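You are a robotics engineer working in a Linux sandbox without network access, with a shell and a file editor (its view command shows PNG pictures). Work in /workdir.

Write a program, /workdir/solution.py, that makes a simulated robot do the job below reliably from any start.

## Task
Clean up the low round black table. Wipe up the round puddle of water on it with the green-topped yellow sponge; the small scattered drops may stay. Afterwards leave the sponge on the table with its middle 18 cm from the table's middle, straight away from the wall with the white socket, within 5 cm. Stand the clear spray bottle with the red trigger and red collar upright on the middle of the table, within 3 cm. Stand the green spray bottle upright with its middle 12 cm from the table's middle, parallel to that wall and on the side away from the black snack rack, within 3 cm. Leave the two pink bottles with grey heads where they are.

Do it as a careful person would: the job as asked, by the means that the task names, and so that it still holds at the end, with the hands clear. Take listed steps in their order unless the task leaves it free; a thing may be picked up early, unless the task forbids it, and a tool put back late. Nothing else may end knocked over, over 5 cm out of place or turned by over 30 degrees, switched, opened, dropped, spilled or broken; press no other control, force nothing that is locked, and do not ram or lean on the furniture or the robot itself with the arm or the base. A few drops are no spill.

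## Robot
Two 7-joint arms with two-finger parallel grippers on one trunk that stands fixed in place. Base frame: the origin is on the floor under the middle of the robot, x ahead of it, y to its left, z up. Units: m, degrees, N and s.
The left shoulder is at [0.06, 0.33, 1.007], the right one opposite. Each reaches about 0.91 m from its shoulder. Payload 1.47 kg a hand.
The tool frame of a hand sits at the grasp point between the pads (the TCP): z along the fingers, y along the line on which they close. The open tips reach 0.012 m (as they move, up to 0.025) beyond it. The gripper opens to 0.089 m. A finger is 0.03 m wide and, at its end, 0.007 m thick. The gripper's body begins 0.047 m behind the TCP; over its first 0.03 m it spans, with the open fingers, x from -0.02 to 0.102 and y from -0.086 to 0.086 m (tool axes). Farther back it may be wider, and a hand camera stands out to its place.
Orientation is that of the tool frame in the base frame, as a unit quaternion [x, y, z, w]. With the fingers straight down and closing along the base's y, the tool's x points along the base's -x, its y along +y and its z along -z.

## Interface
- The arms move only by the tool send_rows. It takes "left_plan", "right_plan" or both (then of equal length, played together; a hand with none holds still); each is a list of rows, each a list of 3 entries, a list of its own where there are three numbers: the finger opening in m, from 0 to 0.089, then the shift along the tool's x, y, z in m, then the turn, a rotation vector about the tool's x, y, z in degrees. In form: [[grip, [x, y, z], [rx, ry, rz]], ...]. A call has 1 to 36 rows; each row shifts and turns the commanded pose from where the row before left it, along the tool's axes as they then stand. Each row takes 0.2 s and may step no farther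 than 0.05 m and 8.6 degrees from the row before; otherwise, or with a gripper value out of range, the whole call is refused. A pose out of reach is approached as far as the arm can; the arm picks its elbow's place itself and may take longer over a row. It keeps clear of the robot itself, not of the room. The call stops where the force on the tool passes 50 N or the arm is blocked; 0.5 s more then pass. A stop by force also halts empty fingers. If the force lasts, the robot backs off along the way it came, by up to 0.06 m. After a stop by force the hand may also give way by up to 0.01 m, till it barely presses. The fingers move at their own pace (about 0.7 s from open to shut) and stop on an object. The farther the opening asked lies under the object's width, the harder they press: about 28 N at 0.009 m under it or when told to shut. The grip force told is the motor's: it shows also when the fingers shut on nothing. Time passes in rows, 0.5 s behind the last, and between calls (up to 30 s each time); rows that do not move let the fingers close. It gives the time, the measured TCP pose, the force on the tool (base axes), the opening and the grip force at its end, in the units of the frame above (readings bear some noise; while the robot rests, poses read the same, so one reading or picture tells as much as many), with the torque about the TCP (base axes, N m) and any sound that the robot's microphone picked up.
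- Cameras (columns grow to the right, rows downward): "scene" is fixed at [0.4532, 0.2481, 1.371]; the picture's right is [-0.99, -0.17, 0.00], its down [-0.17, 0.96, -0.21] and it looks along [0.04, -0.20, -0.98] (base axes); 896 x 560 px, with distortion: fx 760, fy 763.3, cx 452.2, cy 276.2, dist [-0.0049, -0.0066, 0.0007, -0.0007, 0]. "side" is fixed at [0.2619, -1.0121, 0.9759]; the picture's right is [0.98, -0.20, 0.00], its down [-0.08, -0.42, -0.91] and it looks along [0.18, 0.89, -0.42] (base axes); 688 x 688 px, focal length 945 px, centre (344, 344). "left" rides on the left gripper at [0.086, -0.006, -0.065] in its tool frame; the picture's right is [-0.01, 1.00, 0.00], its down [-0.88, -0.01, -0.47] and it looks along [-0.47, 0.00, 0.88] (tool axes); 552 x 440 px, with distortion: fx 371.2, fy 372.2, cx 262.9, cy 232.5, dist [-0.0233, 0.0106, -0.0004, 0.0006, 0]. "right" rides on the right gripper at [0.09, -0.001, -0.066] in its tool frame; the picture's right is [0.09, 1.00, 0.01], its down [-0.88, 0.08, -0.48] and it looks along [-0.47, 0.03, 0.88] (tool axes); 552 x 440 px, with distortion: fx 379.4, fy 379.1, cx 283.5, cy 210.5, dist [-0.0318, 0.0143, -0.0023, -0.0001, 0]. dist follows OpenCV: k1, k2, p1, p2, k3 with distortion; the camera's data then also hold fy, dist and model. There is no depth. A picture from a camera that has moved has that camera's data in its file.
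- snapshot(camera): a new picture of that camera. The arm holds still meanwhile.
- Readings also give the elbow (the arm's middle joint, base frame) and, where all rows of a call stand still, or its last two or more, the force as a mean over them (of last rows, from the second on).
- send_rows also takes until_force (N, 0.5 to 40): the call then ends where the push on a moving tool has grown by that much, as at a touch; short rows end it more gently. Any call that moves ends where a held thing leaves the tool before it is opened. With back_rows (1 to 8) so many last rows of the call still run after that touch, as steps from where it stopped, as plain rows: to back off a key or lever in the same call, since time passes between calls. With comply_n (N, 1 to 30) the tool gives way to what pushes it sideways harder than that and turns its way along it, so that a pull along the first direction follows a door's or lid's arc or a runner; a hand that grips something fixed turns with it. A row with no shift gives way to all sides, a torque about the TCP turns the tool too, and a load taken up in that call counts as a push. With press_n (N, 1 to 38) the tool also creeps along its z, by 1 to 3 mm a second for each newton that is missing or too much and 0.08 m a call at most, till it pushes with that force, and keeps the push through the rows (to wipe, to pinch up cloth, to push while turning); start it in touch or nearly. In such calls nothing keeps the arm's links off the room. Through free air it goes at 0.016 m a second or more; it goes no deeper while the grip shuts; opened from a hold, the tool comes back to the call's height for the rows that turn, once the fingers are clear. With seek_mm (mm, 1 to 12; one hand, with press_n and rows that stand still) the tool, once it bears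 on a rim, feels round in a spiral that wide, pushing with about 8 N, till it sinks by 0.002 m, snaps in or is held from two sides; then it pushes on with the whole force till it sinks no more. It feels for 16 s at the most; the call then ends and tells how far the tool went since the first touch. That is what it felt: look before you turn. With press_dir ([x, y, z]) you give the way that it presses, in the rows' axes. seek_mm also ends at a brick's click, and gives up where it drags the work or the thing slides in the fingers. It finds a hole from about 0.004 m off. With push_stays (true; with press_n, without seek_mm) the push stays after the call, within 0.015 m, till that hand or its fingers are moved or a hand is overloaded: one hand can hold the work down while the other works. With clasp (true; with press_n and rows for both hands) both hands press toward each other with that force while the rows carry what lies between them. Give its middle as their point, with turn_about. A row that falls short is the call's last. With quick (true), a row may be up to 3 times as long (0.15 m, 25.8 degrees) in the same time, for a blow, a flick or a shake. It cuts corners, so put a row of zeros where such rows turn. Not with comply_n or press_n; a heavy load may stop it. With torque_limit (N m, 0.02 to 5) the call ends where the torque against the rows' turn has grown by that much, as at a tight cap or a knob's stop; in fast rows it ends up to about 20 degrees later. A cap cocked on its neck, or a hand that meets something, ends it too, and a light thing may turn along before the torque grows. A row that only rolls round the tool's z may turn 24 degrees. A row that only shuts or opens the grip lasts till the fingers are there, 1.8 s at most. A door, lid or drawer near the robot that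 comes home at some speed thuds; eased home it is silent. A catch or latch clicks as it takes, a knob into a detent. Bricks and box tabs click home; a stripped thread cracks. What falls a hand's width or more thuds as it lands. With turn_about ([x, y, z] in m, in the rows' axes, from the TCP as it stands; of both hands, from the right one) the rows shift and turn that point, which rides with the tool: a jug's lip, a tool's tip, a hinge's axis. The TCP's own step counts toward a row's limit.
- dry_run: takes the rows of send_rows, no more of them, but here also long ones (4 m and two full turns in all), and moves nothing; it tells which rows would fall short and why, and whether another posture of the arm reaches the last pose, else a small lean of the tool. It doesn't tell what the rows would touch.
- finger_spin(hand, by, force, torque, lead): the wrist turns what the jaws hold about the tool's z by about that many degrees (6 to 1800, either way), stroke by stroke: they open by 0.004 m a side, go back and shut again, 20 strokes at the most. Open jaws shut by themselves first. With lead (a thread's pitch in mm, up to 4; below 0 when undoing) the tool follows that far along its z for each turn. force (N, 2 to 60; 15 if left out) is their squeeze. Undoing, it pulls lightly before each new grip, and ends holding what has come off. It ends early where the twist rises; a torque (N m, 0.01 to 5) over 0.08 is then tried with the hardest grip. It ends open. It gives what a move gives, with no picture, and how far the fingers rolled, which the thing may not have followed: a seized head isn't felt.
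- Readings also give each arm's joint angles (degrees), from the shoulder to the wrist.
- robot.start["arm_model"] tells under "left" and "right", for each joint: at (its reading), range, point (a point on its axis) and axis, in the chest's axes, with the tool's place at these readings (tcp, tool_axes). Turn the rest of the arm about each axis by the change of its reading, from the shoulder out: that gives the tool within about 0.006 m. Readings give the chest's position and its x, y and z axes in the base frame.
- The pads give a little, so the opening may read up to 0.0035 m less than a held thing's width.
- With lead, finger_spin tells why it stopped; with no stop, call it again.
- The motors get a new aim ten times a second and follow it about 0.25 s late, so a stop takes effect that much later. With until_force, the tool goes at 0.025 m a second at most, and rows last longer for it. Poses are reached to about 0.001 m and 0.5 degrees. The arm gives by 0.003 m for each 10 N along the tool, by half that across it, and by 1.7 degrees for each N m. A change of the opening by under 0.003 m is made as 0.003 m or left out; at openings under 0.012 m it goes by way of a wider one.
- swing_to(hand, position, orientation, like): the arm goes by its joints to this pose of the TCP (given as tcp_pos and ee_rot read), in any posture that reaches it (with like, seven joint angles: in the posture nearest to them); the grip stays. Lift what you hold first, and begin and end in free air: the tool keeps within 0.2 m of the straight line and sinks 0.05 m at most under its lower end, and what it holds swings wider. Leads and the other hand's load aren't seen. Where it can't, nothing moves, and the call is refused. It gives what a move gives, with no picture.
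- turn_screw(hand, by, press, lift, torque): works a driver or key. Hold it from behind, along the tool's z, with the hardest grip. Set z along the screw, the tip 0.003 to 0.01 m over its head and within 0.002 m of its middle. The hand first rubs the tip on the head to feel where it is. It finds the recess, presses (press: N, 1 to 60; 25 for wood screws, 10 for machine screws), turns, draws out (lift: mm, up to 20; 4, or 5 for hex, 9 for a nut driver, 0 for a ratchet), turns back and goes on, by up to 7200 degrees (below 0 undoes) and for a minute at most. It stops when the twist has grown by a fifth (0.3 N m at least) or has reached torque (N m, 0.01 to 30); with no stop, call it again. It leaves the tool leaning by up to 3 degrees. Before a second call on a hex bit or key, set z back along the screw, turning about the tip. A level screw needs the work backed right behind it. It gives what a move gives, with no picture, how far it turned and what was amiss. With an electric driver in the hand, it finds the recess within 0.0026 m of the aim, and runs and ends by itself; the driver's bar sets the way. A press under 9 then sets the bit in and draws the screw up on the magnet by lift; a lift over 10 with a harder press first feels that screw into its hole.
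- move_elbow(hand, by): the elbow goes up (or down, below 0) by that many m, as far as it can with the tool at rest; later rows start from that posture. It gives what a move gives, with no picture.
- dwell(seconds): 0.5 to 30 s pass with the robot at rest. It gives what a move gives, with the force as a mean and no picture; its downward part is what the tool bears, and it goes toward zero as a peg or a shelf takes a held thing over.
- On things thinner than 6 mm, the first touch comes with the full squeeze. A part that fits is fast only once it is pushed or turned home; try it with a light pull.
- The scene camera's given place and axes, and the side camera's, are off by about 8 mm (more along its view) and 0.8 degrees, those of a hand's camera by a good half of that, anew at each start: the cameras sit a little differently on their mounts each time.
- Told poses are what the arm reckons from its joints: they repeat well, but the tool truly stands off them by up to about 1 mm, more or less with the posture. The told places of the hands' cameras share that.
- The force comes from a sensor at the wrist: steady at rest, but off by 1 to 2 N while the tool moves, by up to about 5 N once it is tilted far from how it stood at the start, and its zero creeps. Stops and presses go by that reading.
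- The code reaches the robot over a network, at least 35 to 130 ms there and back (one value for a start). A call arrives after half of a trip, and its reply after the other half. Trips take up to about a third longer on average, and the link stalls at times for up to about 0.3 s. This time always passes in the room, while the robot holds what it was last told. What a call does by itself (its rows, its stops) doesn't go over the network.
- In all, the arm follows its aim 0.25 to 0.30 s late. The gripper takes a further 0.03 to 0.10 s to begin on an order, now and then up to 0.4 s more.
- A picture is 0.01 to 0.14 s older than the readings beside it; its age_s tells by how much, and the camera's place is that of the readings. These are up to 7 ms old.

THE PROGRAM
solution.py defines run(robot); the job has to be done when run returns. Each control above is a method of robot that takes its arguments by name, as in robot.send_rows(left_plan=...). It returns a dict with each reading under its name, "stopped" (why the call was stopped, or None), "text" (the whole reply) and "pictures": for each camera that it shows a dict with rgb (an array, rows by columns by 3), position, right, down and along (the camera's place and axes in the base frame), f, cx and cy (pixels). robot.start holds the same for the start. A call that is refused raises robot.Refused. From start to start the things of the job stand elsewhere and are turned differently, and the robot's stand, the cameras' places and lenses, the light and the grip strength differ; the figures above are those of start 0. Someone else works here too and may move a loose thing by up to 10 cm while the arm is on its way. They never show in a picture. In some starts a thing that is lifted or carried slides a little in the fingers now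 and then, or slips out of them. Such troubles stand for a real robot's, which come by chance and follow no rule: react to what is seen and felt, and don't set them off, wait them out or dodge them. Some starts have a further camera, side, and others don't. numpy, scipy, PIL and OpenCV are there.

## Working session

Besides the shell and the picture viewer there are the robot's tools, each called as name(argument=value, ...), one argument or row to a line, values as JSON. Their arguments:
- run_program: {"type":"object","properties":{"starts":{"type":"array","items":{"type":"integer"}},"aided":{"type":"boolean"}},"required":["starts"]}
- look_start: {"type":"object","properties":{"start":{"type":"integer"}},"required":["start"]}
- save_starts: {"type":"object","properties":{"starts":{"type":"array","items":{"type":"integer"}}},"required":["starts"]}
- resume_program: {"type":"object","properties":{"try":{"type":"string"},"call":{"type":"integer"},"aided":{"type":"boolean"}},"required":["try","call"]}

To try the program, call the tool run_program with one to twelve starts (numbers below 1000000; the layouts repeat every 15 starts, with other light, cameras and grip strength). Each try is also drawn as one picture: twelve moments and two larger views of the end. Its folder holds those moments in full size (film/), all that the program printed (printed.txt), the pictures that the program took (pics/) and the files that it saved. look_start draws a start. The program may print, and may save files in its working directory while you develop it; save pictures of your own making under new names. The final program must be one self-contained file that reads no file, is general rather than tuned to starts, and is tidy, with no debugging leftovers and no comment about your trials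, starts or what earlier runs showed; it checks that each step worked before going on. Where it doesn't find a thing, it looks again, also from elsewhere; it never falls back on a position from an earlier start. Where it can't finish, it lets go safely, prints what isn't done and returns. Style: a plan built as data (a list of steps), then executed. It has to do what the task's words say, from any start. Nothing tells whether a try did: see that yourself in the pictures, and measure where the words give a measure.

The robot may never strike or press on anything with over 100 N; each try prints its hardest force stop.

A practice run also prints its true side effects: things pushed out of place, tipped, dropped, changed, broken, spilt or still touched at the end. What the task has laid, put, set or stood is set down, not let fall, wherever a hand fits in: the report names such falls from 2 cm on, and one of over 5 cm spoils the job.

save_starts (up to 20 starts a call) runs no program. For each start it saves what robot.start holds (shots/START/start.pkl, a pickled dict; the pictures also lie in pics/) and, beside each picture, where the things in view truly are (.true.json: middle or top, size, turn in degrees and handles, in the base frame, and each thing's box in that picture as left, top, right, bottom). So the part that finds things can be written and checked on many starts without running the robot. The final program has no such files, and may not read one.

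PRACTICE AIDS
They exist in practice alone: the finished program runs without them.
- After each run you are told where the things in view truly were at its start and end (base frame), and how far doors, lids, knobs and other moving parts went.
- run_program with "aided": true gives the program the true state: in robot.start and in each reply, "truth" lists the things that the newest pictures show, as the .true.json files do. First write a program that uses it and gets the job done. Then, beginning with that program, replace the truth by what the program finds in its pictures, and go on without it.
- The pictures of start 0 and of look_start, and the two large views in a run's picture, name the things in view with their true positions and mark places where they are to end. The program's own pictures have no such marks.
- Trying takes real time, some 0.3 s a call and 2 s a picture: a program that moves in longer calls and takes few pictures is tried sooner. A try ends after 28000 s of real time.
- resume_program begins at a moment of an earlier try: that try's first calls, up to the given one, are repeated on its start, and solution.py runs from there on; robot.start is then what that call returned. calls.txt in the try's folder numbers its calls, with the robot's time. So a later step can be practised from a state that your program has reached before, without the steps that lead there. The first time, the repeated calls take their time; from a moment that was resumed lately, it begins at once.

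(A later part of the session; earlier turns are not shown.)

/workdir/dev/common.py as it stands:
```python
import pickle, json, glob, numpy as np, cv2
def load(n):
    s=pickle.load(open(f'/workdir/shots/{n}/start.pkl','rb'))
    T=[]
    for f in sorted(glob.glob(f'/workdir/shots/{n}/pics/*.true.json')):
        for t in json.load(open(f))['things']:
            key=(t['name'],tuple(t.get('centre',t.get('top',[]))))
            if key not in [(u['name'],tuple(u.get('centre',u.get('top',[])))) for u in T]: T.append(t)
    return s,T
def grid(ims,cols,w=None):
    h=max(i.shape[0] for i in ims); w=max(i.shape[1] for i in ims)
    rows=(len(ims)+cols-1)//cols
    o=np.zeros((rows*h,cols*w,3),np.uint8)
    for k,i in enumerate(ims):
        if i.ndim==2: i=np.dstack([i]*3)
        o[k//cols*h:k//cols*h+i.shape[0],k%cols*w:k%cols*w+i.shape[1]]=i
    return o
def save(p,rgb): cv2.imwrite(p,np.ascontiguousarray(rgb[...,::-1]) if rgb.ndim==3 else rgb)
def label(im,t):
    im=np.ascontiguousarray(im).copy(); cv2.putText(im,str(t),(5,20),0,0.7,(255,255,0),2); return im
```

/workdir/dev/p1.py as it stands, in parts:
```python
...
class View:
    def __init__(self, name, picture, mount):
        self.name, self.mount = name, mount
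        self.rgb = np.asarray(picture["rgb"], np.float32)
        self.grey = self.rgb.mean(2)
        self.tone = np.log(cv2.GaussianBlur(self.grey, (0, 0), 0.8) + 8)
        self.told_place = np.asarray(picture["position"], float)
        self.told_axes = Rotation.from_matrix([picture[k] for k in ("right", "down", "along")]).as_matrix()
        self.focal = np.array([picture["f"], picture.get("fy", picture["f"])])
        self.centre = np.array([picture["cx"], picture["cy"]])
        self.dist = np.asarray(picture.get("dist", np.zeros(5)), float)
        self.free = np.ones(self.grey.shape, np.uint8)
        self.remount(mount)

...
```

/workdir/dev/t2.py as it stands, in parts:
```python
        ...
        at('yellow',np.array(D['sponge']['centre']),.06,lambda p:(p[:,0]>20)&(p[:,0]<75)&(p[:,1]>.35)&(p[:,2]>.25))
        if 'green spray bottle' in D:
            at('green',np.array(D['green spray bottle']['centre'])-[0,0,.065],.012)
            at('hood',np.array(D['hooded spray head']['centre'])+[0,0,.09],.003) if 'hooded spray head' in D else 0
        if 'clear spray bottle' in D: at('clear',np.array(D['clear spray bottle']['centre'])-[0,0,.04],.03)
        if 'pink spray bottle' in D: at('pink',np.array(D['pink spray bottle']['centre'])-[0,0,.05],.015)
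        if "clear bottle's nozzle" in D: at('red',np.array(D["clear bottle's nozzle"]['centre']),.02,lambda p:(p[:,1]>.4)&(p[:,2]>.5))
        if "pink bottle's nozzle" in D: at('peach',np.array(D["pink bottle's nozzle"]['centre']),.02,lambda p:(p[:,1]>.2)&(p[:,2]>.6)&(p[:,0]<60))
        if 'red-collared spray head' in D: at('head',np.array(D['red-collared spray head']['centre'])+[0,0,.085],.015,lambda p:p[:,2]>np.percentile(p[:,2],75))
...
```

View /workdir/dev/a.png

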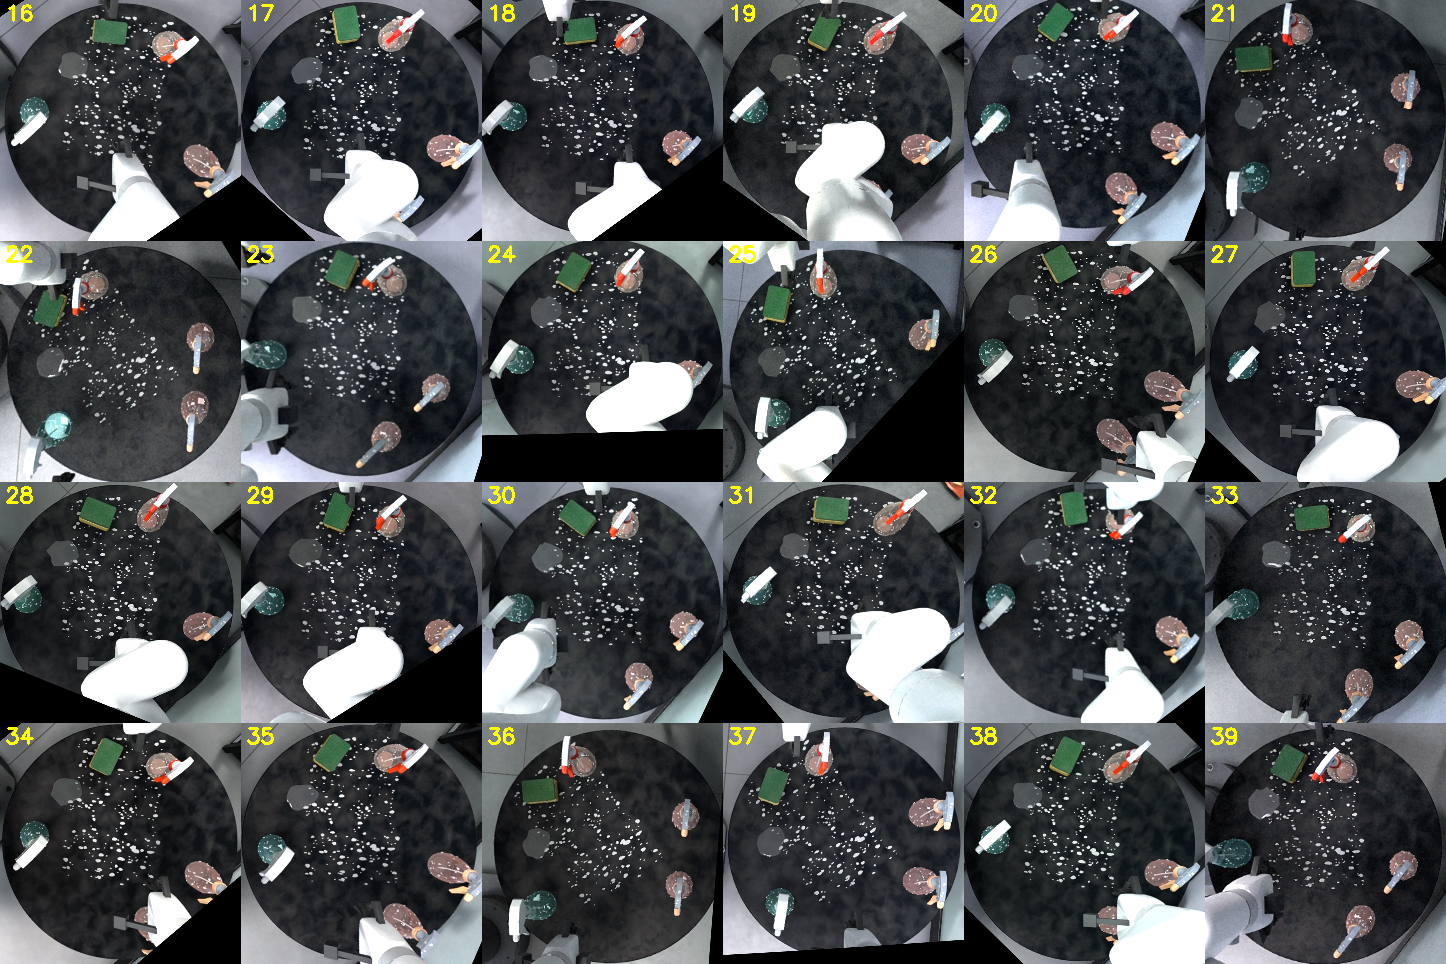

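```bash
cd /workdir/dev; cat > a_see.py <<'E'
"""Clean up the low round table: wipe up the puddle, then put the sponge and two bottles in place.

The program surveys the room, builds the plan as a list of steps and carries it out. It checks
every step by camera and repeats what does not hold. Lengths are in m, angles in degrees.
"""
from dataclasses import dataclass, replace
from itertools import product

import cv2
import numpy as np
from scipy.optimize import least_squares
from scipy.spatial import ConvexHull, cKDTree
from scipy.spatial.transform import Rotation

HANDS = ("left", "right")
UP = np.array([0.0, 0.0, 1.0])
TABLE_RADIUS = 0.35  # nominal; the rim is measured


class Setback(Exception):
    """An action did not go as intended."""


# ------------------------------------------------------------------------------------ geometry

def heading(degrees):
    angle = np.radians(degrees)
    return np.stack([np.cos(angle), np.sin(angle), np.zeros_like(angle)], -1)


def bearing(vector):
    return np.degrees(np.arctan2(vector[1], vector[0]))


def wrap(degrees, period=360):
    return (degrees + period / 2) % period - period / 2


def apart(a, b):
    """Level distance between points."""
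    return np.linalg.norm(np.asarray(a)[..., :2] - np.asarray(b)[..., :2], axis=-1)


def turned(yaw, pitch=0.0):
    """Rotation matrix for a turn about the vertical, then about the turned y axis."""
    (cz, cy), (sz, sy) = np.cos(np.radians([yaw, pitch])), np.sin(np.radians([yaw, pitch]))
    return np.array([[cz * cy, -sz, cz * sy], [sz * cy, cz, sz * sy], [-sy, 0.0, cy]])


def level_grid(middle, half, step):
    ticks = np.arange(-round(half / step), round(half / step) + 1) * step
    x, y = np.meshgrid(ticks, ticks)
    return np.stack([x, y, np.zeros_like(x)], -1) + middle


def block(xs, ys, zs):
    return np.array(list(product(xs, ys, zs)), float)


def lathe(*rings, sides=20):
    """Corners of a round solid, given as (height, radius) rings."""
    return np.vstack([r * heading(np.arange(sides) * 360 / sides) + z * UP for z, r in rings])


def slab(half_width, *outline):
    """Corners of a flat-sided solid, given as its (x, z) outline."""
    return np.array([(x, y, z) for x, z in outline for y in (-half_width, half_width)])


def surface_points(corners, spacing=0.01):
    """Points spread over the surface of a convex solid."""
    shares = np.array([(a, b, 12 - a - b) for a in range(13) for b in range(13 - a)]) / 12
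    points = (shares @ corners[ConvexHull(corners).simplices]).reshape(-1, 3)
    return points[np.unique(np.round(points / spacing), axis=0, return_index=True)[1]]


# ------------------------------------------------------------------------- what things look like

PLAIN, PALE, PALE_BEYOND, BLUSH, PEACH, RED, YELLOW, GREEN, TEAL, HIDDEN = COLOURS = range(10)


def agreement_table():
    """What a pixel counts for a model, by the colour expected (row) and seen (column)."""
    table = np.full((len(COLOURS), len(COLOURS)), -0.4)
    table[:, PLAIN] = -1
    np.fill_diagonal(table, 1)
    table[PALE, PALE_BEYOND] = 0.2
    table[[BLUSH, TEAL], PALE] = -0.1
    table[RED, RED] = table[PEACH, PEACH] = 2
    table[PLAIN] = table[:, HIDDEN] = 0
    return table


AGREEMENT = agreement_table()


class Kind:
    """A kind of thing: coloured convex parts about its foot, and how it is held from above.

    The first part is the body, by whose colour it is sought; `marks` have to be seen as well.
    """

    def __init__(self, name, parts, marks=(), period=360, count=1,
                 grip_height=0.0, grip_width=0.0, squeeze=0.0, opening=0.0):
        self.name, self.marks, self.period, self.count = name, marks, period, count
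        self.grip_height, self.grip_width = grip_height, grip_width
        self.squeeze, self.opening = squeeze, opening
        self.colours = [colour for colour, _ in parts]
        self.corners = np.vstack([corners for _, corners in parts])
        self.splits = np.cumsum([len(corners) for _, corners in parts])[:-1]
        self.surface = np.vstack([surface_points(corners) for _, corners in parts])
        self.height = self.corners[:, 2].max()
        self.rising = np.argsort([corners[:, 2].max() for _, corners in parts])


def slim_sprayer(trim):
    """Parts of the slim-headed spray bottle; x points to the nozzle."""
    return [
        (BLUSH, lathe((0, .033), (.012, .038), (.04, .039), (.07, .034), (.1, .025), (.122, .016))),
        (trim, lathe((.126, .017), (.142, .017))),
        (PALE, lathe((.142, .014), (.167, .009))),
        (trim, slab(.005, (.035, .168), (.047, .168), (.063, .112), (.059, .111), (.036, .145))),
        (trim, slab(.007, (.048, .169), (.048, .183), (.066, .181), (.066, .171))),
        (PALE, slab(.008, (-.03, .17), (-.029, .176), (-.015, .184), (.005, .187), (.03, .188),
                    (.048, .184), (.048, .168))),
    ]


SPONGE = Kind("sponge", [
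    (GREEN, block((-.045, .045), (-.03, .03), (.024, .032))),
    (YELLOW, block((-.045, .045), (-.03, .03), (.002, .024))),
], period=180, grip_height=0.032, grip_width=0.06, squeeze=0.048, opening=0.085)
CLEAR_BOTTLE = Kind("clear spray bottle", slim_sprayer(RED), marks=(RED,),
                    grip_height=0.181, grip_width=0.019, opening=0.07)
GREEN_BOTTLE = Kind("green spray bottle", [
    (TEAL, lathe((0, .037), (.01, .041), (.04, .039), (.07, .034), (.1, .026), (.14, .016))),
    (PALE, slab(.005, (.037, .17), (.051, .17), (.067, .115), (.063, .114), (.038, .148))),
    (PALE, slab(.007, (.053, .176), (.053, .19), (.07, .188), (.07, .178))),
    (PALE, slab(.0128, (-.038, .174), (-.034, .184), (-.016, .196), (.02, .199), (.05, .194),
                (.053, .17), (.016, .156), (-.015, .156))),
], grip_height=0.184, grip_width=0.025, opening=0.075)
PINK_BOTTLE = Kind("pink bottle", slim_sprayer(PEACH), marks=(PEACH,), count=2)
KINDS = (SPONGE, CLEAR_BOTTLE, GREEN_BOTTLE, PINK_BOTTLE)


@dataclass(frozen=True, eq=False)
class Thing:
    kind: Kind
    foot: np.ndarray
    yaw: float = 0.0
    scale: float = 1.0
    pitch: float = 0.0

    def placed(self, points):
        return self.foot + self.scale * points @ turned(self.yaw, self.pitch).T

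    def nudged(self, by):
        """The thing shifted along, across and up, then turned, scaled and pitched."""
        return Thing(self.kind, self.foot + turned(self.yaw) @ by[:3],
                     self.yaw + by[3], self.scale + by[4], self.pitch + by[5])


@dataclass(frozen=True, eq=False)
class Table:
    middle: np.ndarray
    radius: float = TABLE_RADIUS


@dataclass(frozen=True, eq=False)
class Wall:
    foot: np.ndarray  # its point on the floor nearest to the table's middle
    facing: float  # the bearing from the table to the wall

    def gap(self, points):
        return (self.foot - points) @ heading(self.facing)


# -------------------------------------------------------------------------------------- pictures

class View:
    """A picture with its camera. `free` marks the pixels that the robot does not cover."""

    def __init__(self, name, picture):
        self.name = name
        self.rgb = cv2.GaussianBlur(np.asarray(picture["rgb"], np.float32), (0, 0), 0.8)
        self.grey = self.rgb.mean(2)
        self.tone = np.log(self.grey + 8)
        self.free = np.ones(self.grey.shape, np.uint8)
        self.colours = self.edges = None
        self.focal = np.array([picture["f"], picture.get("fy", picture["f"])])
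        self.centre = np.array([picture["cx"], picture["cy"]])
        self.dist = np.asarray(picture.get("dist", np.zeros(5)), float)
        self.place = self.told_place = np.asarray(picture["position"], float)
        self.axes = self.told_axes = Rotation.from_matrix(
            [picture[axis] for axis in ("right", "down", "along")]).as_matrix()

    def remount(self, error):
        """Correct the told camera pose by a shift and a rotation vector in its own axes."""
        self.place = self.told_place + error[:3] @ self.told_axes
        self.axes = Rotation.from_rotvec(error[3:]).as_matrix() @ self.told_axes

    def bend(self, xy):
        k1, k2, p1, p2, k3 = self.dist
        x, y = xy[..., 0], xy[..., 1]
        r2 = np.minimum(x * x + y * y, 1.5)
        gain = 1 + r2 * (k1 + r2 * (k2 + r2 * k3))
        return np.stack([x * gain + 2 * p1 * x * y + p2 * (r2 + 2 * x * x),
                         y * gain + 2 * p2 * x * y + p1 * (r2 + 2 * y * y)], -1)

    def project(self, points):
        local = (points - self.place) @ self.axes.T
        xy = np.clip(local[..., :2] / np.maximum(local[..., 2:], 1e-4), -30, 30)
        return self.bend(xy) * self.focal + self.centre

    def on_level(self, pixels, z):
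        """Where the rays through these pixels meet the level plane at height z."""
        xy = bent = (pixels - self.centre) / self.focal
        for _ in range(3):
            xy = xy + bent - self.bend(xy)
        rays = xy @ self.axes[:2] + self.axes[2]
        return self.place + rays * (z - self.place[2]) / np.minimum(rays[..., 2:], -1e-6)

    def sample(self, points, *images):
        """Each image's values at a two-dimensional array of points in the room."""
        pixels = self.project(points).astype(np.float32)
        return [cv2.remap(image, pixels, None, cv2.INTER_LINEAR) for image in images]

    def uncovered(self, solids, margin=0):
        """The free pixels that none of these convex solids covers."""
        free = self.free.copy()
        for corners in solids:
            ahead = corners[(corners - self.place) @ self.axes[2] > 0.02]
            if len(ahead) > 2:
                cv2.fillConvexPoly(free, cv2.convexHull(self.project(ahead).astype(np.int32)), 0)
        return cv2.erode(free, np.ones((2 * margin + 1,) * 2), borderValue=0)

    def name_colours(self, white, table):
        """Sort the pixels into the named colours, given what white looks like to the camera."""
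        hue, saturation, value = cv2.split(
            cv2.cvtColor((self.rgb / white).astype(np.float32), cv2.COLOR_RGB2HSV))
        top = table.middle + lathe((0, table.radius), sides=90)
        beyond = self.uncovered([top]) > 0
        pale = (value > 0.55) & (saturation < 0.3)
        self.colours = np.where(pale, np.where(beyond, PALE_BEYOND, PALE), PLAIN).astype(np.uint8)
        for colour, low, high, least in ((BLUSH, -35, 45, 0.07), (PEACH, 14, 36, 0.28),
                                         (RED, -20, 18, 0.52), (YELLOW, 36, 85, 0.28),
                                         (GREEN, 85, 156, 0.22), (TEAL, 156, 200, 0.2)):
            self.colours[((hue - low) % 360 < high - low) & (saturation > least)
                         & (saturation * value > 0.025 + 0.22 * least)] = colour
        self.colours[self.free == 0] = HIDDEN
        slope = np.hypot(*gradients(self.tone))
        self.edges = np.minimum(slope / 0.04, 1) * self.free


def gradients(image):
    return [cv2.Sobel(image, cv2.CV_32F, *order) / 8 for order in ((1, 0), (0, 1))]


def disc(diameter):
    return cv2.getStructuringElement(cv2.MORPH_ELLIPSE, (diameter, diameter))


def dark_disc_votes(tone, free, radius, slack, full):
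    """For each pixel, how well the picture brightens outward on a ring about it (-1 to 1)."""
    gx, gy = gradients(tone)
    weight = cv2.erode(free, np.ones((5, 5))) / np.maximum(np.hypot(gx, gy), full)
    size = int(radius + 2 * slack + 1)
    y, x = np.mgrid[-size:size + 1, -size:size + 1]
    r = np.hypot(x, y) + 1e-6
    ring = np.exp(-0.5 * ((r - radius) / slack) ** 2)
    ring /= ring.sum() * r
    return sum(cv2.filter2D(g * weight, -1, ring * d, borderType=cv2.BORDER_CONSTANT)
               for g, d in ((gx, x), (gy, y)))


def solids_of(things):
    return [part for thing in things
            for part in np.split(thing.placed(thing.kind.corners), thing.kind.splits)]


# ------------------------------------------------------------------------- the table and the room

def find_table(views):
    """The dark round top, to about 2 cm, or None."""
    best, table, step = 0.2, None, 0.008
    for z in np.arange(0.18, 0.46, 0.015):
        grid = level_grid([0.55, 0, z], 0.95, step)
        votes = sum(dark_disc_votes(*v.sample(grid, v.tone, v.free), TABLE_RADIUS / step, 1.2, 0.12)
                    for v in views)
        if votes.max() > best:
            best, table = votes.max(), Table(grid.reshape(-1, 3)[votes.argmax()])
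    return table


def measure_rim(views, table):
    """The table as a circle fitted to the rim of its top."""
    outward = heading(np.arange(0, 360, 2.0))
    for band in (0.04, 0.012):
        radii = table.radius + np.arange(-band, band, 0.001)
        spokes = table.middle + outward[:, None] * radii[:, None]
        rim = []
        for view in views:
            tone, free = view.sample(spokes, view.tone, view.uncovered([], 2))
            rise = tone[:, 6:] - tone[:, :-6]
            top_edge = outward @ (view.place - table.middle) < table.radius
            usable = free.all(1) & (rise.max(1) > 0.25) & top_edge
            rim.append(spokes[usable, rise.argmax(1)[usable] + 3])
        rim = np.vstack(rim)
        if len(rim) < 60:
            raise Setback("too little of the table's rim is in view")
        x, y, radius = least_squares(lambda c: apart(rim, c) - c[2],
                                     [*table.middle[:2], table.radius],
                                     loss="cauchy", f_scale=band / 10).x
        table = Table(np.array([x, y, table.middle[2]]), radius)
    return table


def find_drops(view, table):
    """The pixel middles of the small bright drops on the table, and their colour."""
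    size = int(0.025 * view.focal[0] / (view.place[2] - table.middle[2])) | 1
    ground = cv2.morphologyEx(view.grey, cv2.MORPH_OPEN, np.ones((size, size)))
    bright = (view.grey > 1.8 * ground + 22).astype(np.uint8)
    _, labels, stats, middles = cv2.connectedComponentsWithStats(bright)
    span, area = stats[:, 2:4].max(1), stats[:, 4]
    keep = ((apart(view.on_level(middles, table.middle[2]), table.middle) < table.radius - 0.02)
            & (area >= 5) & (span < size) & (area > 0.3 * span ** 2))
    keep[labels[view.uncovered([], 1) == 0]] = keep[0] = False
    if keep.sum() < 25:
        return middles[:0], None
    colours = view.rgb[keep[labels]]
    return middles[keep], colours[colours.sum(1) >= np.median(colours.sum(1))].mean(0)


def common_shift(a, b):
    """The shift that lays most of the points b on points a, and how many those are."""
    gaps = (a[:, None] - b[None]).reshape(-1, 3)
    gaps = np.vstack([gaps[np.linalg.norm(gaps, axis=1) < 0.06], np.zeros(3)])
    votes = cKDTree(gaps).query_ball_point(gaps, 0.004, return_length=True)
    return gaps[votes.argmax()], votes.max()


def calibrate(views, table):
    """The table's height and each camera's mounting error, by making the drops coincide."""
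    sighted = [(view, find_drops(view, table)[0]) for view in views]
    sighted = sorted((s for s in sighted if len(s[1])), key=lambda s: -len(s[1]))
    if len(sighted) < 4:
        raise Setback("too few pictures show the table's top")
    names = sorted({view.name for view, _ in sighted})
    spread = np.concatenate([np.repeat([0.0045, 0.008] if name in HANDS else [0.008, 0.014], 3)
                             for name in names])
    owner = np.repeat(np.arange(len(sighted)), [len(drops) for _, drops in sighted])

    def lay(x):
        for view, _ in sighted:
            view.remount(x[1:].reshape(-1, 6)[names.index(view.name)])
        return [view.on_level(drops, x[0]) for view, drops in sighted]

    def overlay(z):
        x = np.r_[z, np.zeros(len(spread))]
        layers = lay(x)
        shifts, votes = zip(*(common_shift(layers[0], layer) for layer in layers))
        return sum(votes), x, np.vstack([layer + shift for layer, shift in zip(layers, shifts)])

    def misfit(x, a, b, near):
        spots = np.vstack(lay(x))
        gaps = (spots[a] - spots[b])[:, :2]
        gaps /= (1 + (gaps ** 2).sum(1, keepdims=True) / (near / 3) ** 2) ** 0.4
        return np.r_[gaps.ravel() * 1e4 / np.sqrt(len(a)), x[1:] / spread]

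    heights = table.middle[2] + np.arange(-0.04, 0.041, 0.008)
    _, x, spots = max(map(overlay, heights), key=lambda result: result[0])
    for near in (0.005, 0.004, 0.003, 0.002):
        pairs = cKDTree(spots).query_pairs(near, output_type="ndarray")
        a, b = pairs[owner[pairs[:, 0]] != owner[pairs[:, 1]]].T
        if len(np.union1d(a, b)) < 0.4 * len(spots):
            raise Setback("the cameras' pictures of the table do not match")
        x = least_squares(misfit, x, x_scale=0.01, max_nfev=15, args=(a, b, near)).x
        spots = np.vstack(lay(x))
    return x[0], dict(zip(names, x[1:].reshape(-1, 6)))


def past_table(view, table, things=()):
    """The free pixels that show the room beside the table."""
    top = table.middle + lathe((0, table.radius + 0.02), (-0.03, table.radius + 0.02), sides=60)
    return view.uncovered([top] + solids_of(things), 3)


def find_walls(views, table):
    """Walls near the table, the clearest first: a dark skirting between lighter floor and wall."""
    facings = np.arange(0, 360, 1.0)
    distances = table.radius + np.arange(-0.02, 0.3, 0.01)
    below = table.middle * [1, 1, 0]
    toward = heading(facings)[:, None, None]
    feet = (below + toward * distances[:, None, None]
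            + heading(facings + 90)[:, None, None] * np.arange(-1, 1.01, 0.05)[:, None])
    votes = np.zeros(feet.shape[:3])
    for view in views:
        tone = np.where(past_table(view, table), view.tone, np.nan).astype(np.float32)
        floor, skirting, low, high = (
            view.sample((feet + out * toward + z * UP).reshape(len(facings), -1, 3), tone)[0]
            for out, z in ((-0.015, 0), (0, 0.035), (0.012, 0.11), (0.012, 0.15)))
        contrast = np.minimum(floor, np.fmin(low, high)) - skirting
        votes += np.clip(np.nan_to_num(contrast - 0.25), -0.1, 0.4).reshape(votes.shape)
    score = np.minimum(votes, 0.8).sum(2)
    score = cv2.GaussianBlur(np.vstack([score] * 3), (3, 7), 0)[360:720]
    walls = []
    while score.max() > 0.7 and len(walls) < 3:
        i, j = np.unravel_index(score.argmax(), score.shape)
        walls.append(Wall(below + heading(facings[i]) * distances[j], facings[i]))
        walls[-1].__dict__['score'] = score.max() #DEBUG
        score[abs(wrap(facings - facings[i])) < 45] = 0
    return walls


def shows_socket(views, table, wall, things):
    """Whether a small white plate is seen on this wall."""
    step = 0.004
    along, z = np.meshgrid(np.arange(-0.8, 0.8, step), np.arange(0.12, 0.6, step))
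    face = wall.foot + along[..., None] * heading(wall.facing + 90) + z[..., None] * UP
    face += 0.015 * heading(wall.facing)
    votes = sum(dark_disc_votes(*v.sample(face, -v.tone, past_table(v, table, things)),
                                0.048 / step, 2, 0.02) for v in views)
    wall.__dict__['socket'] = (votes.max(), along.flat[votes.argmax()], z.flat[votes.argmax()]) #DEBUG
    return votes.max() > 0.3


def beside_table(table, wall, side):
    """Floor points along the wall beside the table, to the left (1) or right (-1) facing it."""
    along, out = np.meshgrid(table.radius + np.arange(0.2, 0.65, 0.01), np.arange(0.04, 0.3, 0.01))
    return (wall.foot + side * along[..., None] * heading(wall.facing + 90)
            - out[..., None] * heading(wall.facing))


def find_rack_side(views, table, wall):
    """The side of the table on which the black rack hides the floor, or None if unclear."""
    dark, seen = {1: 0, -1: 0}, {1: 0, -1: 0}
    for view in views:
        tone, free = view.sample(level_grid(table.middle, 0.24, 0.01), view.tone, view.free)
        if free.sum() < 100:
            continue
        black = np.median(tone[free > 0]) + 0.25
        for side in seen:
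            tone, free = view.sample(beside_table(table, wall, side), view.tone,
                                     past_table(view, table))
            dark[side] += np.count_nonzero(tone[free > 0] < black)
            seen[side] += np.count_nonzero(free)
    share = {side: dark[side] / (seen[side] + 100) for side in seen}
    wall.__dict__['rack'] = (share, seen) #DEBUG
    side = max(share, key=share.get)
    return side if share[side] > 0.25 + share[-side] else None


# ----------------------------------------------------------------------- the things on the table

STANDING = np.diag([0.006, 0.006, 0, 8, 0.02, 0])[[0, 1, 3, 4]]  # nudges to a standing thing


def compare(view, thing):
    """Draw the thing into the view: pixel counts by colour expected and seen, and edge support."""
    counts = np.zeros_like(AGREEMENT)
    corners = thing.placed(thing.kind.corners)
    pixels = view.project(corners)
    size = view.free.shape[::-1]
    (left, top), (right, bottom) = np.clip([pixels.min(0) - 2, pixels.max(0) + 3], 0, size).astype(int)
    if right - left < 3 or bottom - top < 3 or ((corners - view.place) @ view.axes[2]).min() < 0.02:
        return counts, 0.0
    drawn = np.zeros((bottom - top, right - left), np.uint8)
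    parts = np.split(((pixels - (left, top)) * 16).astype(np.int32), thing.kind.splits)
    for i in thing.kind.rising:
        cv2.fillConvexPoly(drawn, cv2.convexHull(parts[i]), thing.kind.colours[i], shift=4)
    window = np.s_[top:bottom, left:right]
    counts += cv2.calcHist([drawn, view.colours[window]], [0, 1], None,
                           counts.shape, [0, len(COLOURS)] * 2)
    counts[PLAIN] = counts[:, HIDDEN] = 0
    outline = cv2.morphologyEx(drawn, cv2.MORPH_GRADIENT, disc(3))
    return counts, cv2.mean(view.edges[window], outline)[0]


def footprint(view, thing):
    """About how many pixels the whole thing would cover in this view."""
    outline = cv2.convexHull(view.project(thing.placed(thing.kind.corners)).astype(np.float32))
    return max(cv2.contourArea(outline), 1.0)


def in_view(view, thing):
    return compare(view, thing)[0].sum() / footprint(view, thing)


def fit(views, thing, nudges=STANDING, sizes=(1, 0.5, 0.25, 0.12)):
    """Nudge the thing till it agrees best with the views; gives the score and the thing."""
    upright = replace(thing, yaw=0.0)
    weights = [1 / footprint(view, upright) for view in views]

    def score(candidate):
        compared = [compare(view, candidate) for view in views]
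        return (sum((counts * AGREEMENT).sum() * weight + 0.3 * edges
                    for (counts, edges), weight in zip(compared, weights))
                - 15 * (candidate.scale - 1) ** 2)

    best = score(thing)
    for size in sizes:
        for _ in range(12):
            before = best
            for nudge, sign in product(nudges, (size, -size)):
                candidate = thing.nudged(sign * nudge)
                value = score(candidate)
                if value > best:
                    best, thing = value, candidate
            if best == before:
                break
    return best, thing


def confirmed(views, thing):
    """Whether the views show the thing's colours where it is taken to be."""
    counts = sum((compare(view, thing)[0] / footprint(view, thing) for view in views),
                 np.zeros_like(AGREEMENT))
    thing.__dict__['conf'] = [round(counts.sum(),2)]+[round(counts[c, c] / (counts[c].sum()+1e-9),2) for c in (thing.kind.colours[0], *thing.kind.marks)] #DEBUG
    return counts.sum() > 0.4 and all(counts[colour, colour] > 0.4 * counts[colour].sum()
                                      for colour in (thing.kind.colours[0], *thing.kind.marks))


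def find_things(views, table, kind):
    """The things of this kind that stand on the table, the best match first."""
    step = 0.004
    grid = level_grid(table.middle, table.radius, step)
    hits = seen = 0
    for view in views:
        body = (view.colours == kind.colours[0]).astype(np.float32)
        hit, free = view.sample(grid + 0.03 * UP, body, view.free)
        hits, seen = hits + hit, seen + free
    share = cv2.GaussianBlur(hits / np.maximum(seen, 1), (0, 0), 0.02 / step)
    share[apart(grid, table.middle) > table.radius] = 0
    found = []
    for _ in range(5):
        if share.max() < 0.2:
            break
        guess = Thing(kind, grid.reshape(-1, 3)[share.argmax()])
        share[apart(grid, guess.foot) < 0.07] = 0
        near = [view for view in views if in_view(view, guess) > 0.15]
        tries = sorted((fit(near, replace(guess, yaw=yaw), STANDING[:2], (1,))
                        for yaw in range(0, kind.period, 20)), key=lambda result: -result[0])
        score, thing = max((fit(near, start) for _, start in tries[:3]), key=lambda result: result[0])
        if confirmed(near, thing) and all(apart(thing.foot, t.foot) > 0.06 for _, t in found):
            found.append((score / len(near), thing))
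    return [thing for _, thing in sorted(found, key=lambda result: -result[0])][:kind.count]
E
cat > b_body.py <<'E'


# ------------------------------------------------------------------------------------- the robot

STAND = (block((-0.2, 0.19), (-0.47, 0.47), (0.67, 0.75)),
         lathe((0, 0.1), (0.7, 0.1)), lathe((0, 0.27), (0.1, 0.2)))


def hand_boxes(opening):
    """The hand as boxes (low and high corner) in the tool frame, the fingers first."""
    half = opening / 2
    return np.array([
        [(-0.016, half, -0.047), (0.016, half + 0.02, 0.022)],
        [(-0.016, -half - 0.02, -0.047), (0.016, -half, 0.022)],
        [(-0.02, -half - 0.042, -0.11), (0.02, half + 0.042, -0.04)],  # finger links
        [(-0.04, -0.055, -0.2), (0.04, 0.055, -0.06)],  # body
        [(-0.065, -0.025, -0.14), (0.09, 0.025, -0.07)],  # brackets
        [(0.07, -0.025, -0.095), (0.112, 0.025, -0.047)],  # camera
        [(-0.11, -0.11, -0.3), (0.11, 0.11, -0.198)],  # wrist
    ])
E
cat > t3.py <<'E'
from common import *; import time,sys
exec(open('a_see.py').read()+open('b_body.py').read())
np.set_printoptions(precision=3,suppress=True,linewidth=200,legacy='1.25')
BALL=block(*[(-1,0,1)]*3); BALL=np.delete(BALL,13,0); BALL/=np.linalg.norm(BALL,axis=1)[:,None]
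def solids(s,h):
    m=s['arm_model'][h]; P=np.array(m['point'])+s['chest position']
    R=Rotation.from_quat(s[h+'_ee_rot']); p=np.array(s[h+'_tcp_pos'])
    out=[R.apply(block(*b.T))+p for b in hand_boxes(.089)[:-1]]
    ch=[P[0]-.27*UP,P[0],P[2],P[3],P[4],p+R.apply([0,0,-.24])]
    return out+[np.vstack([a+r*BALL,b+r*BALL]) for a,b,r in zip(ch,ch[1:],(.08,.12,.1,.11,.07))]
def views(s):
    V=[]
    for c,p in s['pictures'].items():
        if c=='side': continue
        v=View(c,p); v.free=v.uncovered(list(STAND)+[x for h in HANDS for x in solids(s,h)[:2 if h==c else None]],2); V.append(v)
    return V
if __name__=='__main__':
  ims=[]
  for n in range(int(sys.argv[1]),int(sys.argv[2])):
    s,T=load(n); t=[t for t in T if 'top' in t][0]; D={x['name']:x for x in T}
    V=views(s); tb=find_table(V); t0=time.time(); W=find_walls(V,tb); t1=time.time()
    tb=measure_rim(V[:1],Table(np.r_[tb.middle[:2],t['top'][2]])); off=tb.middle-t['top']
    v=V[0]; v.name_colours(find_drops(v,tb)[1],tb); t2=time.time()
    th=[x for k in KINDS for x in find_things([v],tb,k)]; t3=time.time()
    for w in W: shows_socket(V,tb,w,th)
    if W: find_rack_side(V,tb,W[0])
    print(n,'r',round(tb.radius,3),'walls',[(wrap(w.facing-90-t['yaw']),round(w.gap(tb.middle),2),round(w.score,1),np.round(w.socket,2).tolist()) for w in W],W and np.round([*W[0].rack[0].values()],2),round(t1-t0,1),round(t3-t2,1))
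    o=[]
    for x in th:
        if x.kind is PINK_BOTTLE: o.append(f"P {wrap(x.yaw-180-t['yaw']):.0f} {x.conf[1:]}"); continue
        d=D[x.kind.name]
        if x.kind is SPONGE:
            c=np.array(d['corners']); e=max((c[1]-c[0],c[2]-c[1]),key=lambda e:np.hypot(*e[:2])); y=bearing(e)
        else: y=d['yaw']+180
        o.append(f"{x.kind.name[0]} {apart(x.foot-off,d['centre'])*1e3:.0f}mm {wrap(x.yaw-y,x.kind.period):.0f} {x.scale:.2f} {x.conf[1:]}")
    print('     ',' | '.join(o))
    pal=np.array([(0,0,0),(255,255,255),(120,120,140),(200,140,140),(255,170,90),(255,0,0),(255,255,0),(0,200,0),(0,200,200),(60,0,90)],np.uint8)
    im=v.rgb.astype(np.uint8); im[v.free==0]=im[v.free==0]*[1,.6,1]
    if n in(2,10,12): ims+=[cv2.resize(i,None,fx=.7,fy=.7) for i in (im,pal[v.colours])]
  if ims: save('a.png',grid(ims,2))
E
python3 t3.py 0 16
```

```text
0 r 0.35 walls [] [] 0.4 0.5
      s 2mm -0 1.03 [0.99] | c 2mm -1 1.01 [0.95, 0.73] | g 3mm 0 1.01 [0.92] | P 1 [0.99, 0.9] | P 0 [0.98, 0.88]
1 r 0.351 walls [] [] 0.4 0.4
      s 2mm -0 1.01 [0.99] | c 1mm -1 1.00 [0.93, 0.84] | g 4mm -6 0.99 [0.95] | P 0 [0.98, 0.89]
2 r 0.357 walls [] [] 0.4 0.5
      s 8mm -1 1.05 [0.99] | c 6mm -2 1.01 [0.88, 0.71] | P -1 [0.98, 0.9] | P -1 [0.99, 0.78]
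3 r 0.354 walls [] [] 0.3 0.3
      s 3mm -0 0.99 [0.98] | g 2mm 0 1.00 [0.88] | P -1 [0.97, 0.9]
4 r 0.353 walls [] [] 0.4 0.3
      s 5mm 0 1.05 [0.98] | c 5mm -1 0.98 [0.97, 0.86] | g 2mm -1 0.98 [0.89] | P -96 [0.98, 0.91]
5 r 0.352 walls [] [] 0.4 0.6
      s 3mm 2 1.01 [1.0] | c 5mm -0 0.99 [0.78, 0.74] | g 3mm 0 1.00 [0.98] | P 0 [0.94, 0.96] | P 0 [0.96, 0.87]
6 r 0.355 walls [] [] 0.4 0.6
      s 3mm 0 1.03 [0.99] | c 3mm 0 1.00 [0.89, 0.75] | P 0 [0.99, 0.9] | P 1 [0.98, 0.89]
7 r 0.353 walls [] [] 0.4 0.8
      s 2mm 1 1.02 [0.99] | P 2 [0.92, 0.5]
8 r 0.355 walls [] [] 0.4 0.5
      s 4mm -1 1.04 [1.0] | c 3mm 0 1.01 [0.97, 0.78] | P 1 [0.98, 0.95] | P 1 [1.0, 0.83]
9 r 0.353 walls [] [] 0.4 0.4
      s 1mm 3 1.01 [0.99] | c 3mm 1 1.00 [0.91, 0.83] | P 0 [0.96, 0.81]
10 r 0.352 walls [] [] 0.4 0.5
      s 5mm 0 1.04 [0.98] | c 6mm 0 0.98 [0.86, 0.65] | P 0 [0.98, 0.97] | P -0 [0.99, 0.92]
11 r 0.354 walls [] [] 0.4 0.5
      s 1mm 3 1.00 [0.98] | c 2mm 1 1.00 [0.87, 0.59] | P -1 [0.98, 0.89] | P -2 [0.99, 0.69]
12 r 0.353 walls [] [] 0.4 0.5
      s 4mm -1 1.01 [0.98] | c 5mm 0 1.00 [0.82, 0.8] | g 5mm 0 1.01 [0.88]
13 r 0.356 walls [] [] 0.4 0.5
      s 6mm -0 1.04 [0.99] | c 10mm 0 1.00 [0.72, 0.56] | P 1 [0.97, 0.83] | P 2 [0.98, 0.66]
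14 r 0.347 walls [] [] 0.4 0.4
      s 4mm -1 1.02 [0.99] | c 4mm 0 0.99 [0.93, 0.86] | g 4mm -1 0.99 [0.87] | P 12 [0.98, 0.8]
15 r 0.354 walls [] [] 0.4 0.5
      s 5mm 1 1.05 [0.99] | c 5mm 0 1.02 [0.77, 0.76] | g 5mm 2 1.02 [0.93] | P 0 [0.97, 0.99] | P 2 [0.96, 0.94]
```

View /workdir/dev/a.png

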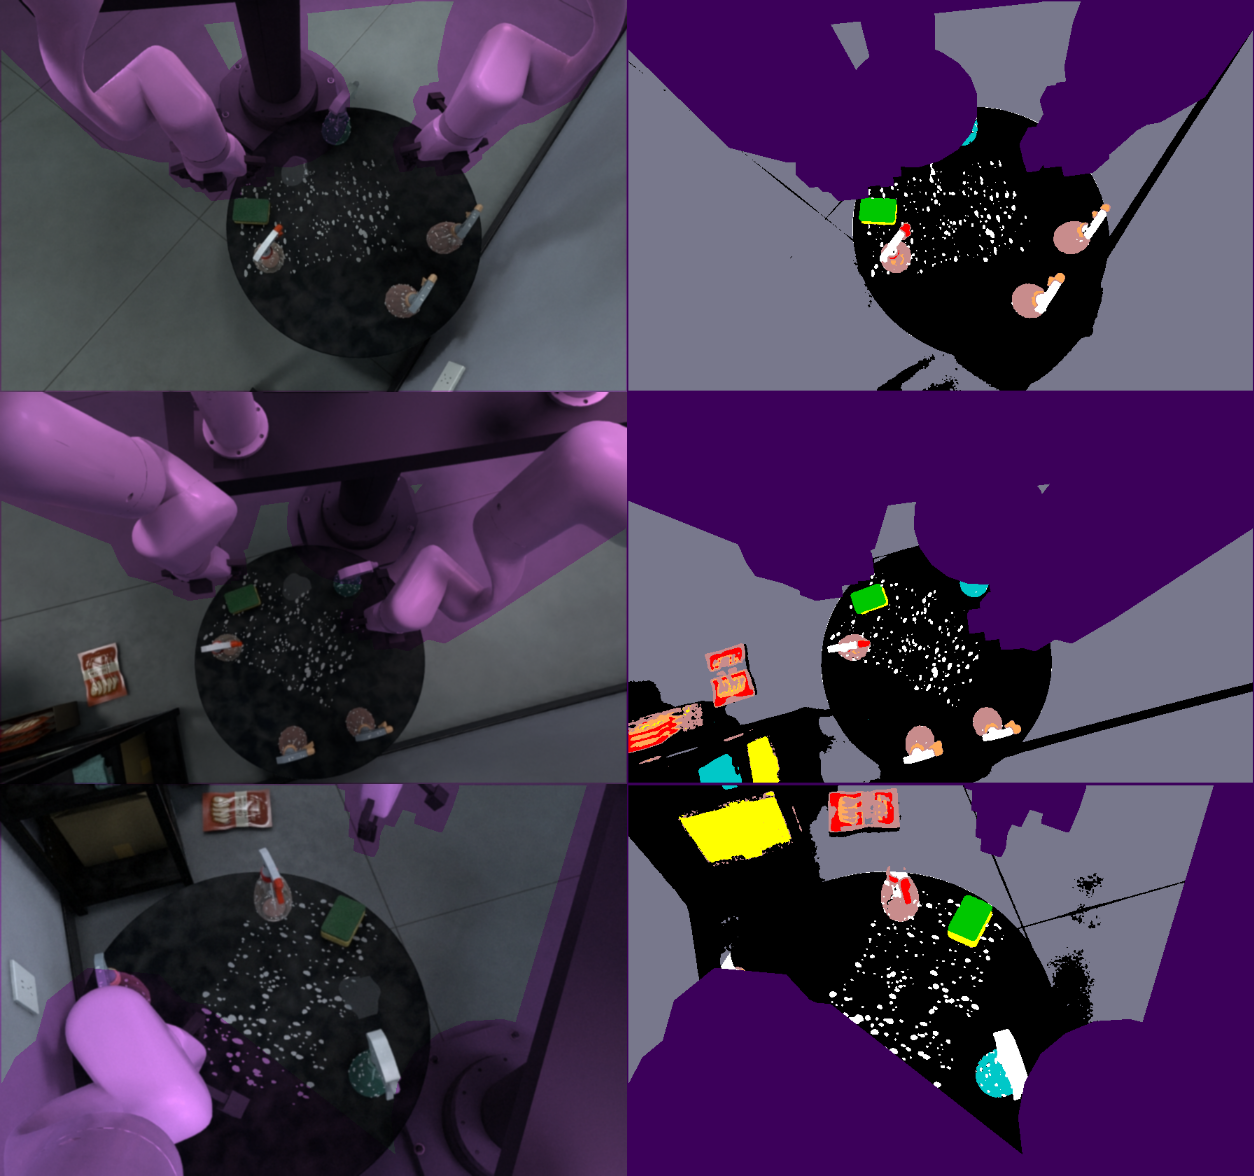

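```bash
cd /workdir/dev; python3 - <<'E'
s=open('a_see.py').read()
s=s.replace('''        tone = np.where(past_table(view, table), view.tone, np.nan).astype(np.float32)
        floor, skirting, low, high = (
            view.sample((feet + out * toward + z * UP).reshape(len(facings), -1, 3), tone)[0]
            for out, z in ((-0.015, 0), (0, 0.035), (0.012, 0.11), (0.012, 0.15)))
        contrast = np.minimum(floor, np.fmin(low, high)) - skirting
        votes += np.clip(np.nan_to_num(contrast - 0.25), -0.1, 0.4).reshape(votes.shape)
''','''        room = past_table(view, table)
        (skirting, *lighter), free = zip(*(
            view.sample((feet + out * toward + z * UP).reshape(len(facings), -1, 3), view.tone, room)
            for out, z in ((0, 0.04), (-0.015, 0), (0.015, 0.12), (0.015, 0.18))))
        contrast = np.min(lighter, 0) - skirting
        votes += (np.clip(contrast - 0.2, -0.05, 0.4) * np.all(free, 0)).reshape(votes.shape)
''')
s=s.replace('''    return view.uncovered([top] + solids_of(things), 3)''','''    return view.uncovered([top, *PEDESTAL, *solids_of(things)], 3)''')
open('a_see.py','w').write(s)
s=open('b_body.py').read()
s=s.replace('''STAND = (block((-0.2, 0.19), (-0.47, 0.47), (0.67, 0.75)),
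         lathe((0, 0.1), (0.7, 0.1)), lathe((0, 0.27), (0.1, 0.2)))''','''PLATFORM = block((-0.2, 0.175), (-0.46, 0.46), (0.67, 0.75))
PEDESTAL = (lathe((0, 0.1), (0.7, 0.1)), lathe((0, 0.26), (0.1, 0.18)))''')
open('b_body.py','w').write(s)
s=open('t3.py').read()
s=s.replace('list(STAND)','[PLATFORM]').replace('(.08,.12,.1,.11,.07)','(.07,.09,.07,.085,.06)').replace("    print('     ',' | '.join(o))","    print('     ',' | '.join(x for x in o if x[0]=='g'))").replace("round(t3-t2,1))","round(t3-t2,1),end='')")
open('t3.py','w').write(s)
E
python3 t3.py 0 40
```

```text
0 r 0.35 walls [(2.0, 0.39, 1.3, [0.41, -0.23, 0.34]), (-50.0, 0.64, 1.0, [0.81, -0.23, 0.22])] [0.   0.71] 0.4 0.5      g 3mm 0 1.00 [0.92]
1 r 0.351 walls [(-3.0, 0.41, 1.0, [0.44, -0.06, 0.31])] [0.   0.62] 0.4 0.4      g 5mm -0 1.00 [0.95]
2 r 0.357 walls [(-1.0, 0.39, 2.2, [0.59, -0.46, 0.2])] [0.   0.58] 0.4 0.6      g 8mm -1 1.02 [0.91]
3 r 0.354 walls [] [] 0.3 0.4      g 2mm 0 1.00 [0.88]
4 r 0.353 walls [(-39.0, 0.63, 1.0, [0.5, -0.11, 0.17]), (11.0, 0.31, 0.8, [0.29, -0.6, 0.17])] [0.   0.16] 0.4 0.3      g 2mm -1 0.99 [0.89]
5 r 0.352 walls [(0.0, 0.42, 1.3, [0.51, 0.23, 0.19]), (-46.0, 0.61, 0.8, [0.38, -0.38, 0.17])] [0.   0.77] 0.3 0.5      g 2mm 1 1.01 [0.97]
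6 r 0.355 walls [(-2.0, 0.42, 1.4, [0.23, 0.2, 0.31])] [0.  0.9] 0.4 0.5      g 5mm 1 1.00 [0.92]
7 r 0.353 walls [(-2.0, 0.41, 2.1, [0.28, -0.06, 0.33])] [0.   0.78] 0.4 0.8      
8 r 0.355 walls [] [] 0.4 0.5      g 4mm 0 1.02 [0.87]
9 r 0.353 walls [(-3.0, 0.43, 1.4, [0.66, -0.5, 0.17]), (-55.0, 0.63, 0.9, [0.74, 0.06, 0.18])] [0.   0.72] 0.4 0.4      g 2mm 0 1.01 [0.89]
10 r 0.352 walls [(1.0, 0.41, 2.6, [0.17, 0.23, 0.18])] [0.   0.76] 0.4 0.5      g 2mm 0 1.01 [0.99]
11 r 0.354 walls [(0.0, 0.44, 2.0, [0.4, -0.13, 0.19])] [0.   0.64] 0.4 0.6      g 3mm 0 1.01 [0.93]
12 r 0.354 walls [(-16.0, 0.33, 1.2, [0.69, -0.64, 0.18])] [0.   0.17] 0.4 0.8      g 3mm 2 1.01 [0.88]
13 r 0.356 walls [(1.0, 0.41, 0.7, [0.44, 0.22, 0.21])] [0.   0.72] 0.4 0.5      g 4mm 3 1.01 [0.87]
14 r 0.347 walls [(-18.0, 0.33, 0.8, [0.45, -0.61, 0.19])] [0.08 0.05] 0.4 0.4      g 5mm 1 0.99 [0.87]
15 r 0.354 walls [] [] 0.4 0.5      g 4mm 1 1.01 [0.93]
16 r 0.35 walls [(-4.0, 0.42, 1.0, [0.36, -0.46, 0.18])] [0.13 0.8 ] 0.4 0.7      g 2mm -0 1.00 [0.84]
17 r 0.355 walls [(-22.0, 0.4, 0.9, [0.52, -0.26, 0.19])] [0.   0.59] 0.4 0.7      g 2mm 1 1.00 [0.91]
18 r 0.351 walls [] [] 0.4 0.4      g 3mm 0 0.98 [0.95]
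19 r 0.347 walls [(-4.0, 0.45, 1.0, [0.43, -0.17, 0.3])] [0.   0.79] 0.4 0.7      g 7mm 0 0.99 [0.91]
20 r 0.351 walls [] [] 0.4 0.7      g 4mm -1 1.02 [0.92]
21 r 0.361 walls [(4.0, 0.46, 1.2, [0.1, 0.33, 0.28])] [0.   0.92] 0.4 0.5      g 8mm 2 1.02 [0.96]
22 r 0.354 walls [(-2.0, 0.42, 1.9, [0.44, -0.49, 0.22])] [0.01 0.61] 0.4 0.6      g 4mm 2 1.01 [0.97]
23 r 0.351 walls [(-1.0, 0.4, 2.2, [0.41, -0.12, 0.24])] [0.   0.76] 0.4 0.6      g 4mm 0 1.01 [0.88]
24 r 0.351 walls [] [] 0.4 0.5      g 4mm 0 1.00 [0.88]
25 r 0.347 walls [] [] 0.4 0.4      g 3mm -2 1.00 [0.85]
26 r 0.352 walls [(2.0, 0.43, 2.6, [0.49, 0.24, 0.2])] [0.   0.63] 0.4 1.1      g 2mm -1 1.01 [0.89]
27 r 0.354 walls [] [] 0.4 0.8      g 3mm 2 1.00 [0.91]
28 r 0.349 walls [] [] 0.4 0.7      g 4mm 1 0.98 [0.93]
29 r 0.357 walls [] [] 0.4 0.4      g 3mm 1 1.00 [0.94]
30 r 0.348 walls [(-1.0, 0.4, 2.4, [0.4, -0.66, 0.22])] [0.   0.74] 0.4 0.5      g 2mm 2 0.99 [0.94]
31 r 0.35 walls [] [] 0.4 0.5      g 2mm -1 0.99 [0.82]
32 r 0.353 walls [(-4.0, 0.42, 1.4, [0.73, -0.48, 0.18])] [0.   0.78] 0.4 0.2      g 4mm -1 1.01 [0.93]
33 r 0.355 walls [] [] 0.4 0.5      g 7mm 2 1.02 [0.95]
34 r 0.353 walls [(-36.0, 0.5, 0.9, [0.51, -0.19, 0.13])] [0.   0.04] 0.4 0.4      g 1mm -0 1.00 [0.86]
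35 r 0.353 walls [(-2.0, 0.4, 1.3, [0.32, -0.47, 0.17]), (-55.0, 0.62, 0.8, [0.9, -0.3, 0.18])] [0.   0.73] 0.4 0.8      g 3mm -2 1.00 [0.83]
36 r 0.349 walls [(-3.0, 0.42, 1.6, [0.28, -0.77, 0.12]), (-51.0, 0.6, 1.0, [0.68, -0.32, 0.24])] [0.01 0.8 ] 0.4 0.5      g 1mm 2 0.99 [0.89]
37 r 0.349 walls [(-6.0, 0.45, 1.5, [0.53, -0.46, 0.16])] [0.13 0.78] 0.4 0.4      g 3mm 0 1.00 [0.87]
38 r 0.347 walls [(-34.0, 0.46, 0.9, [0.55, -0.17, 0.14])] [0.   0.23] 0.4 0.7      g 7mm 0 0.99 [0.86]
39 r 0.354 walls [(-3.0, 0.41, 2.0, [0.54, -0.49, 0.18])] [0.   0.72] 0.4 0.6      g 10mm 8 1.01 [0.9]
```

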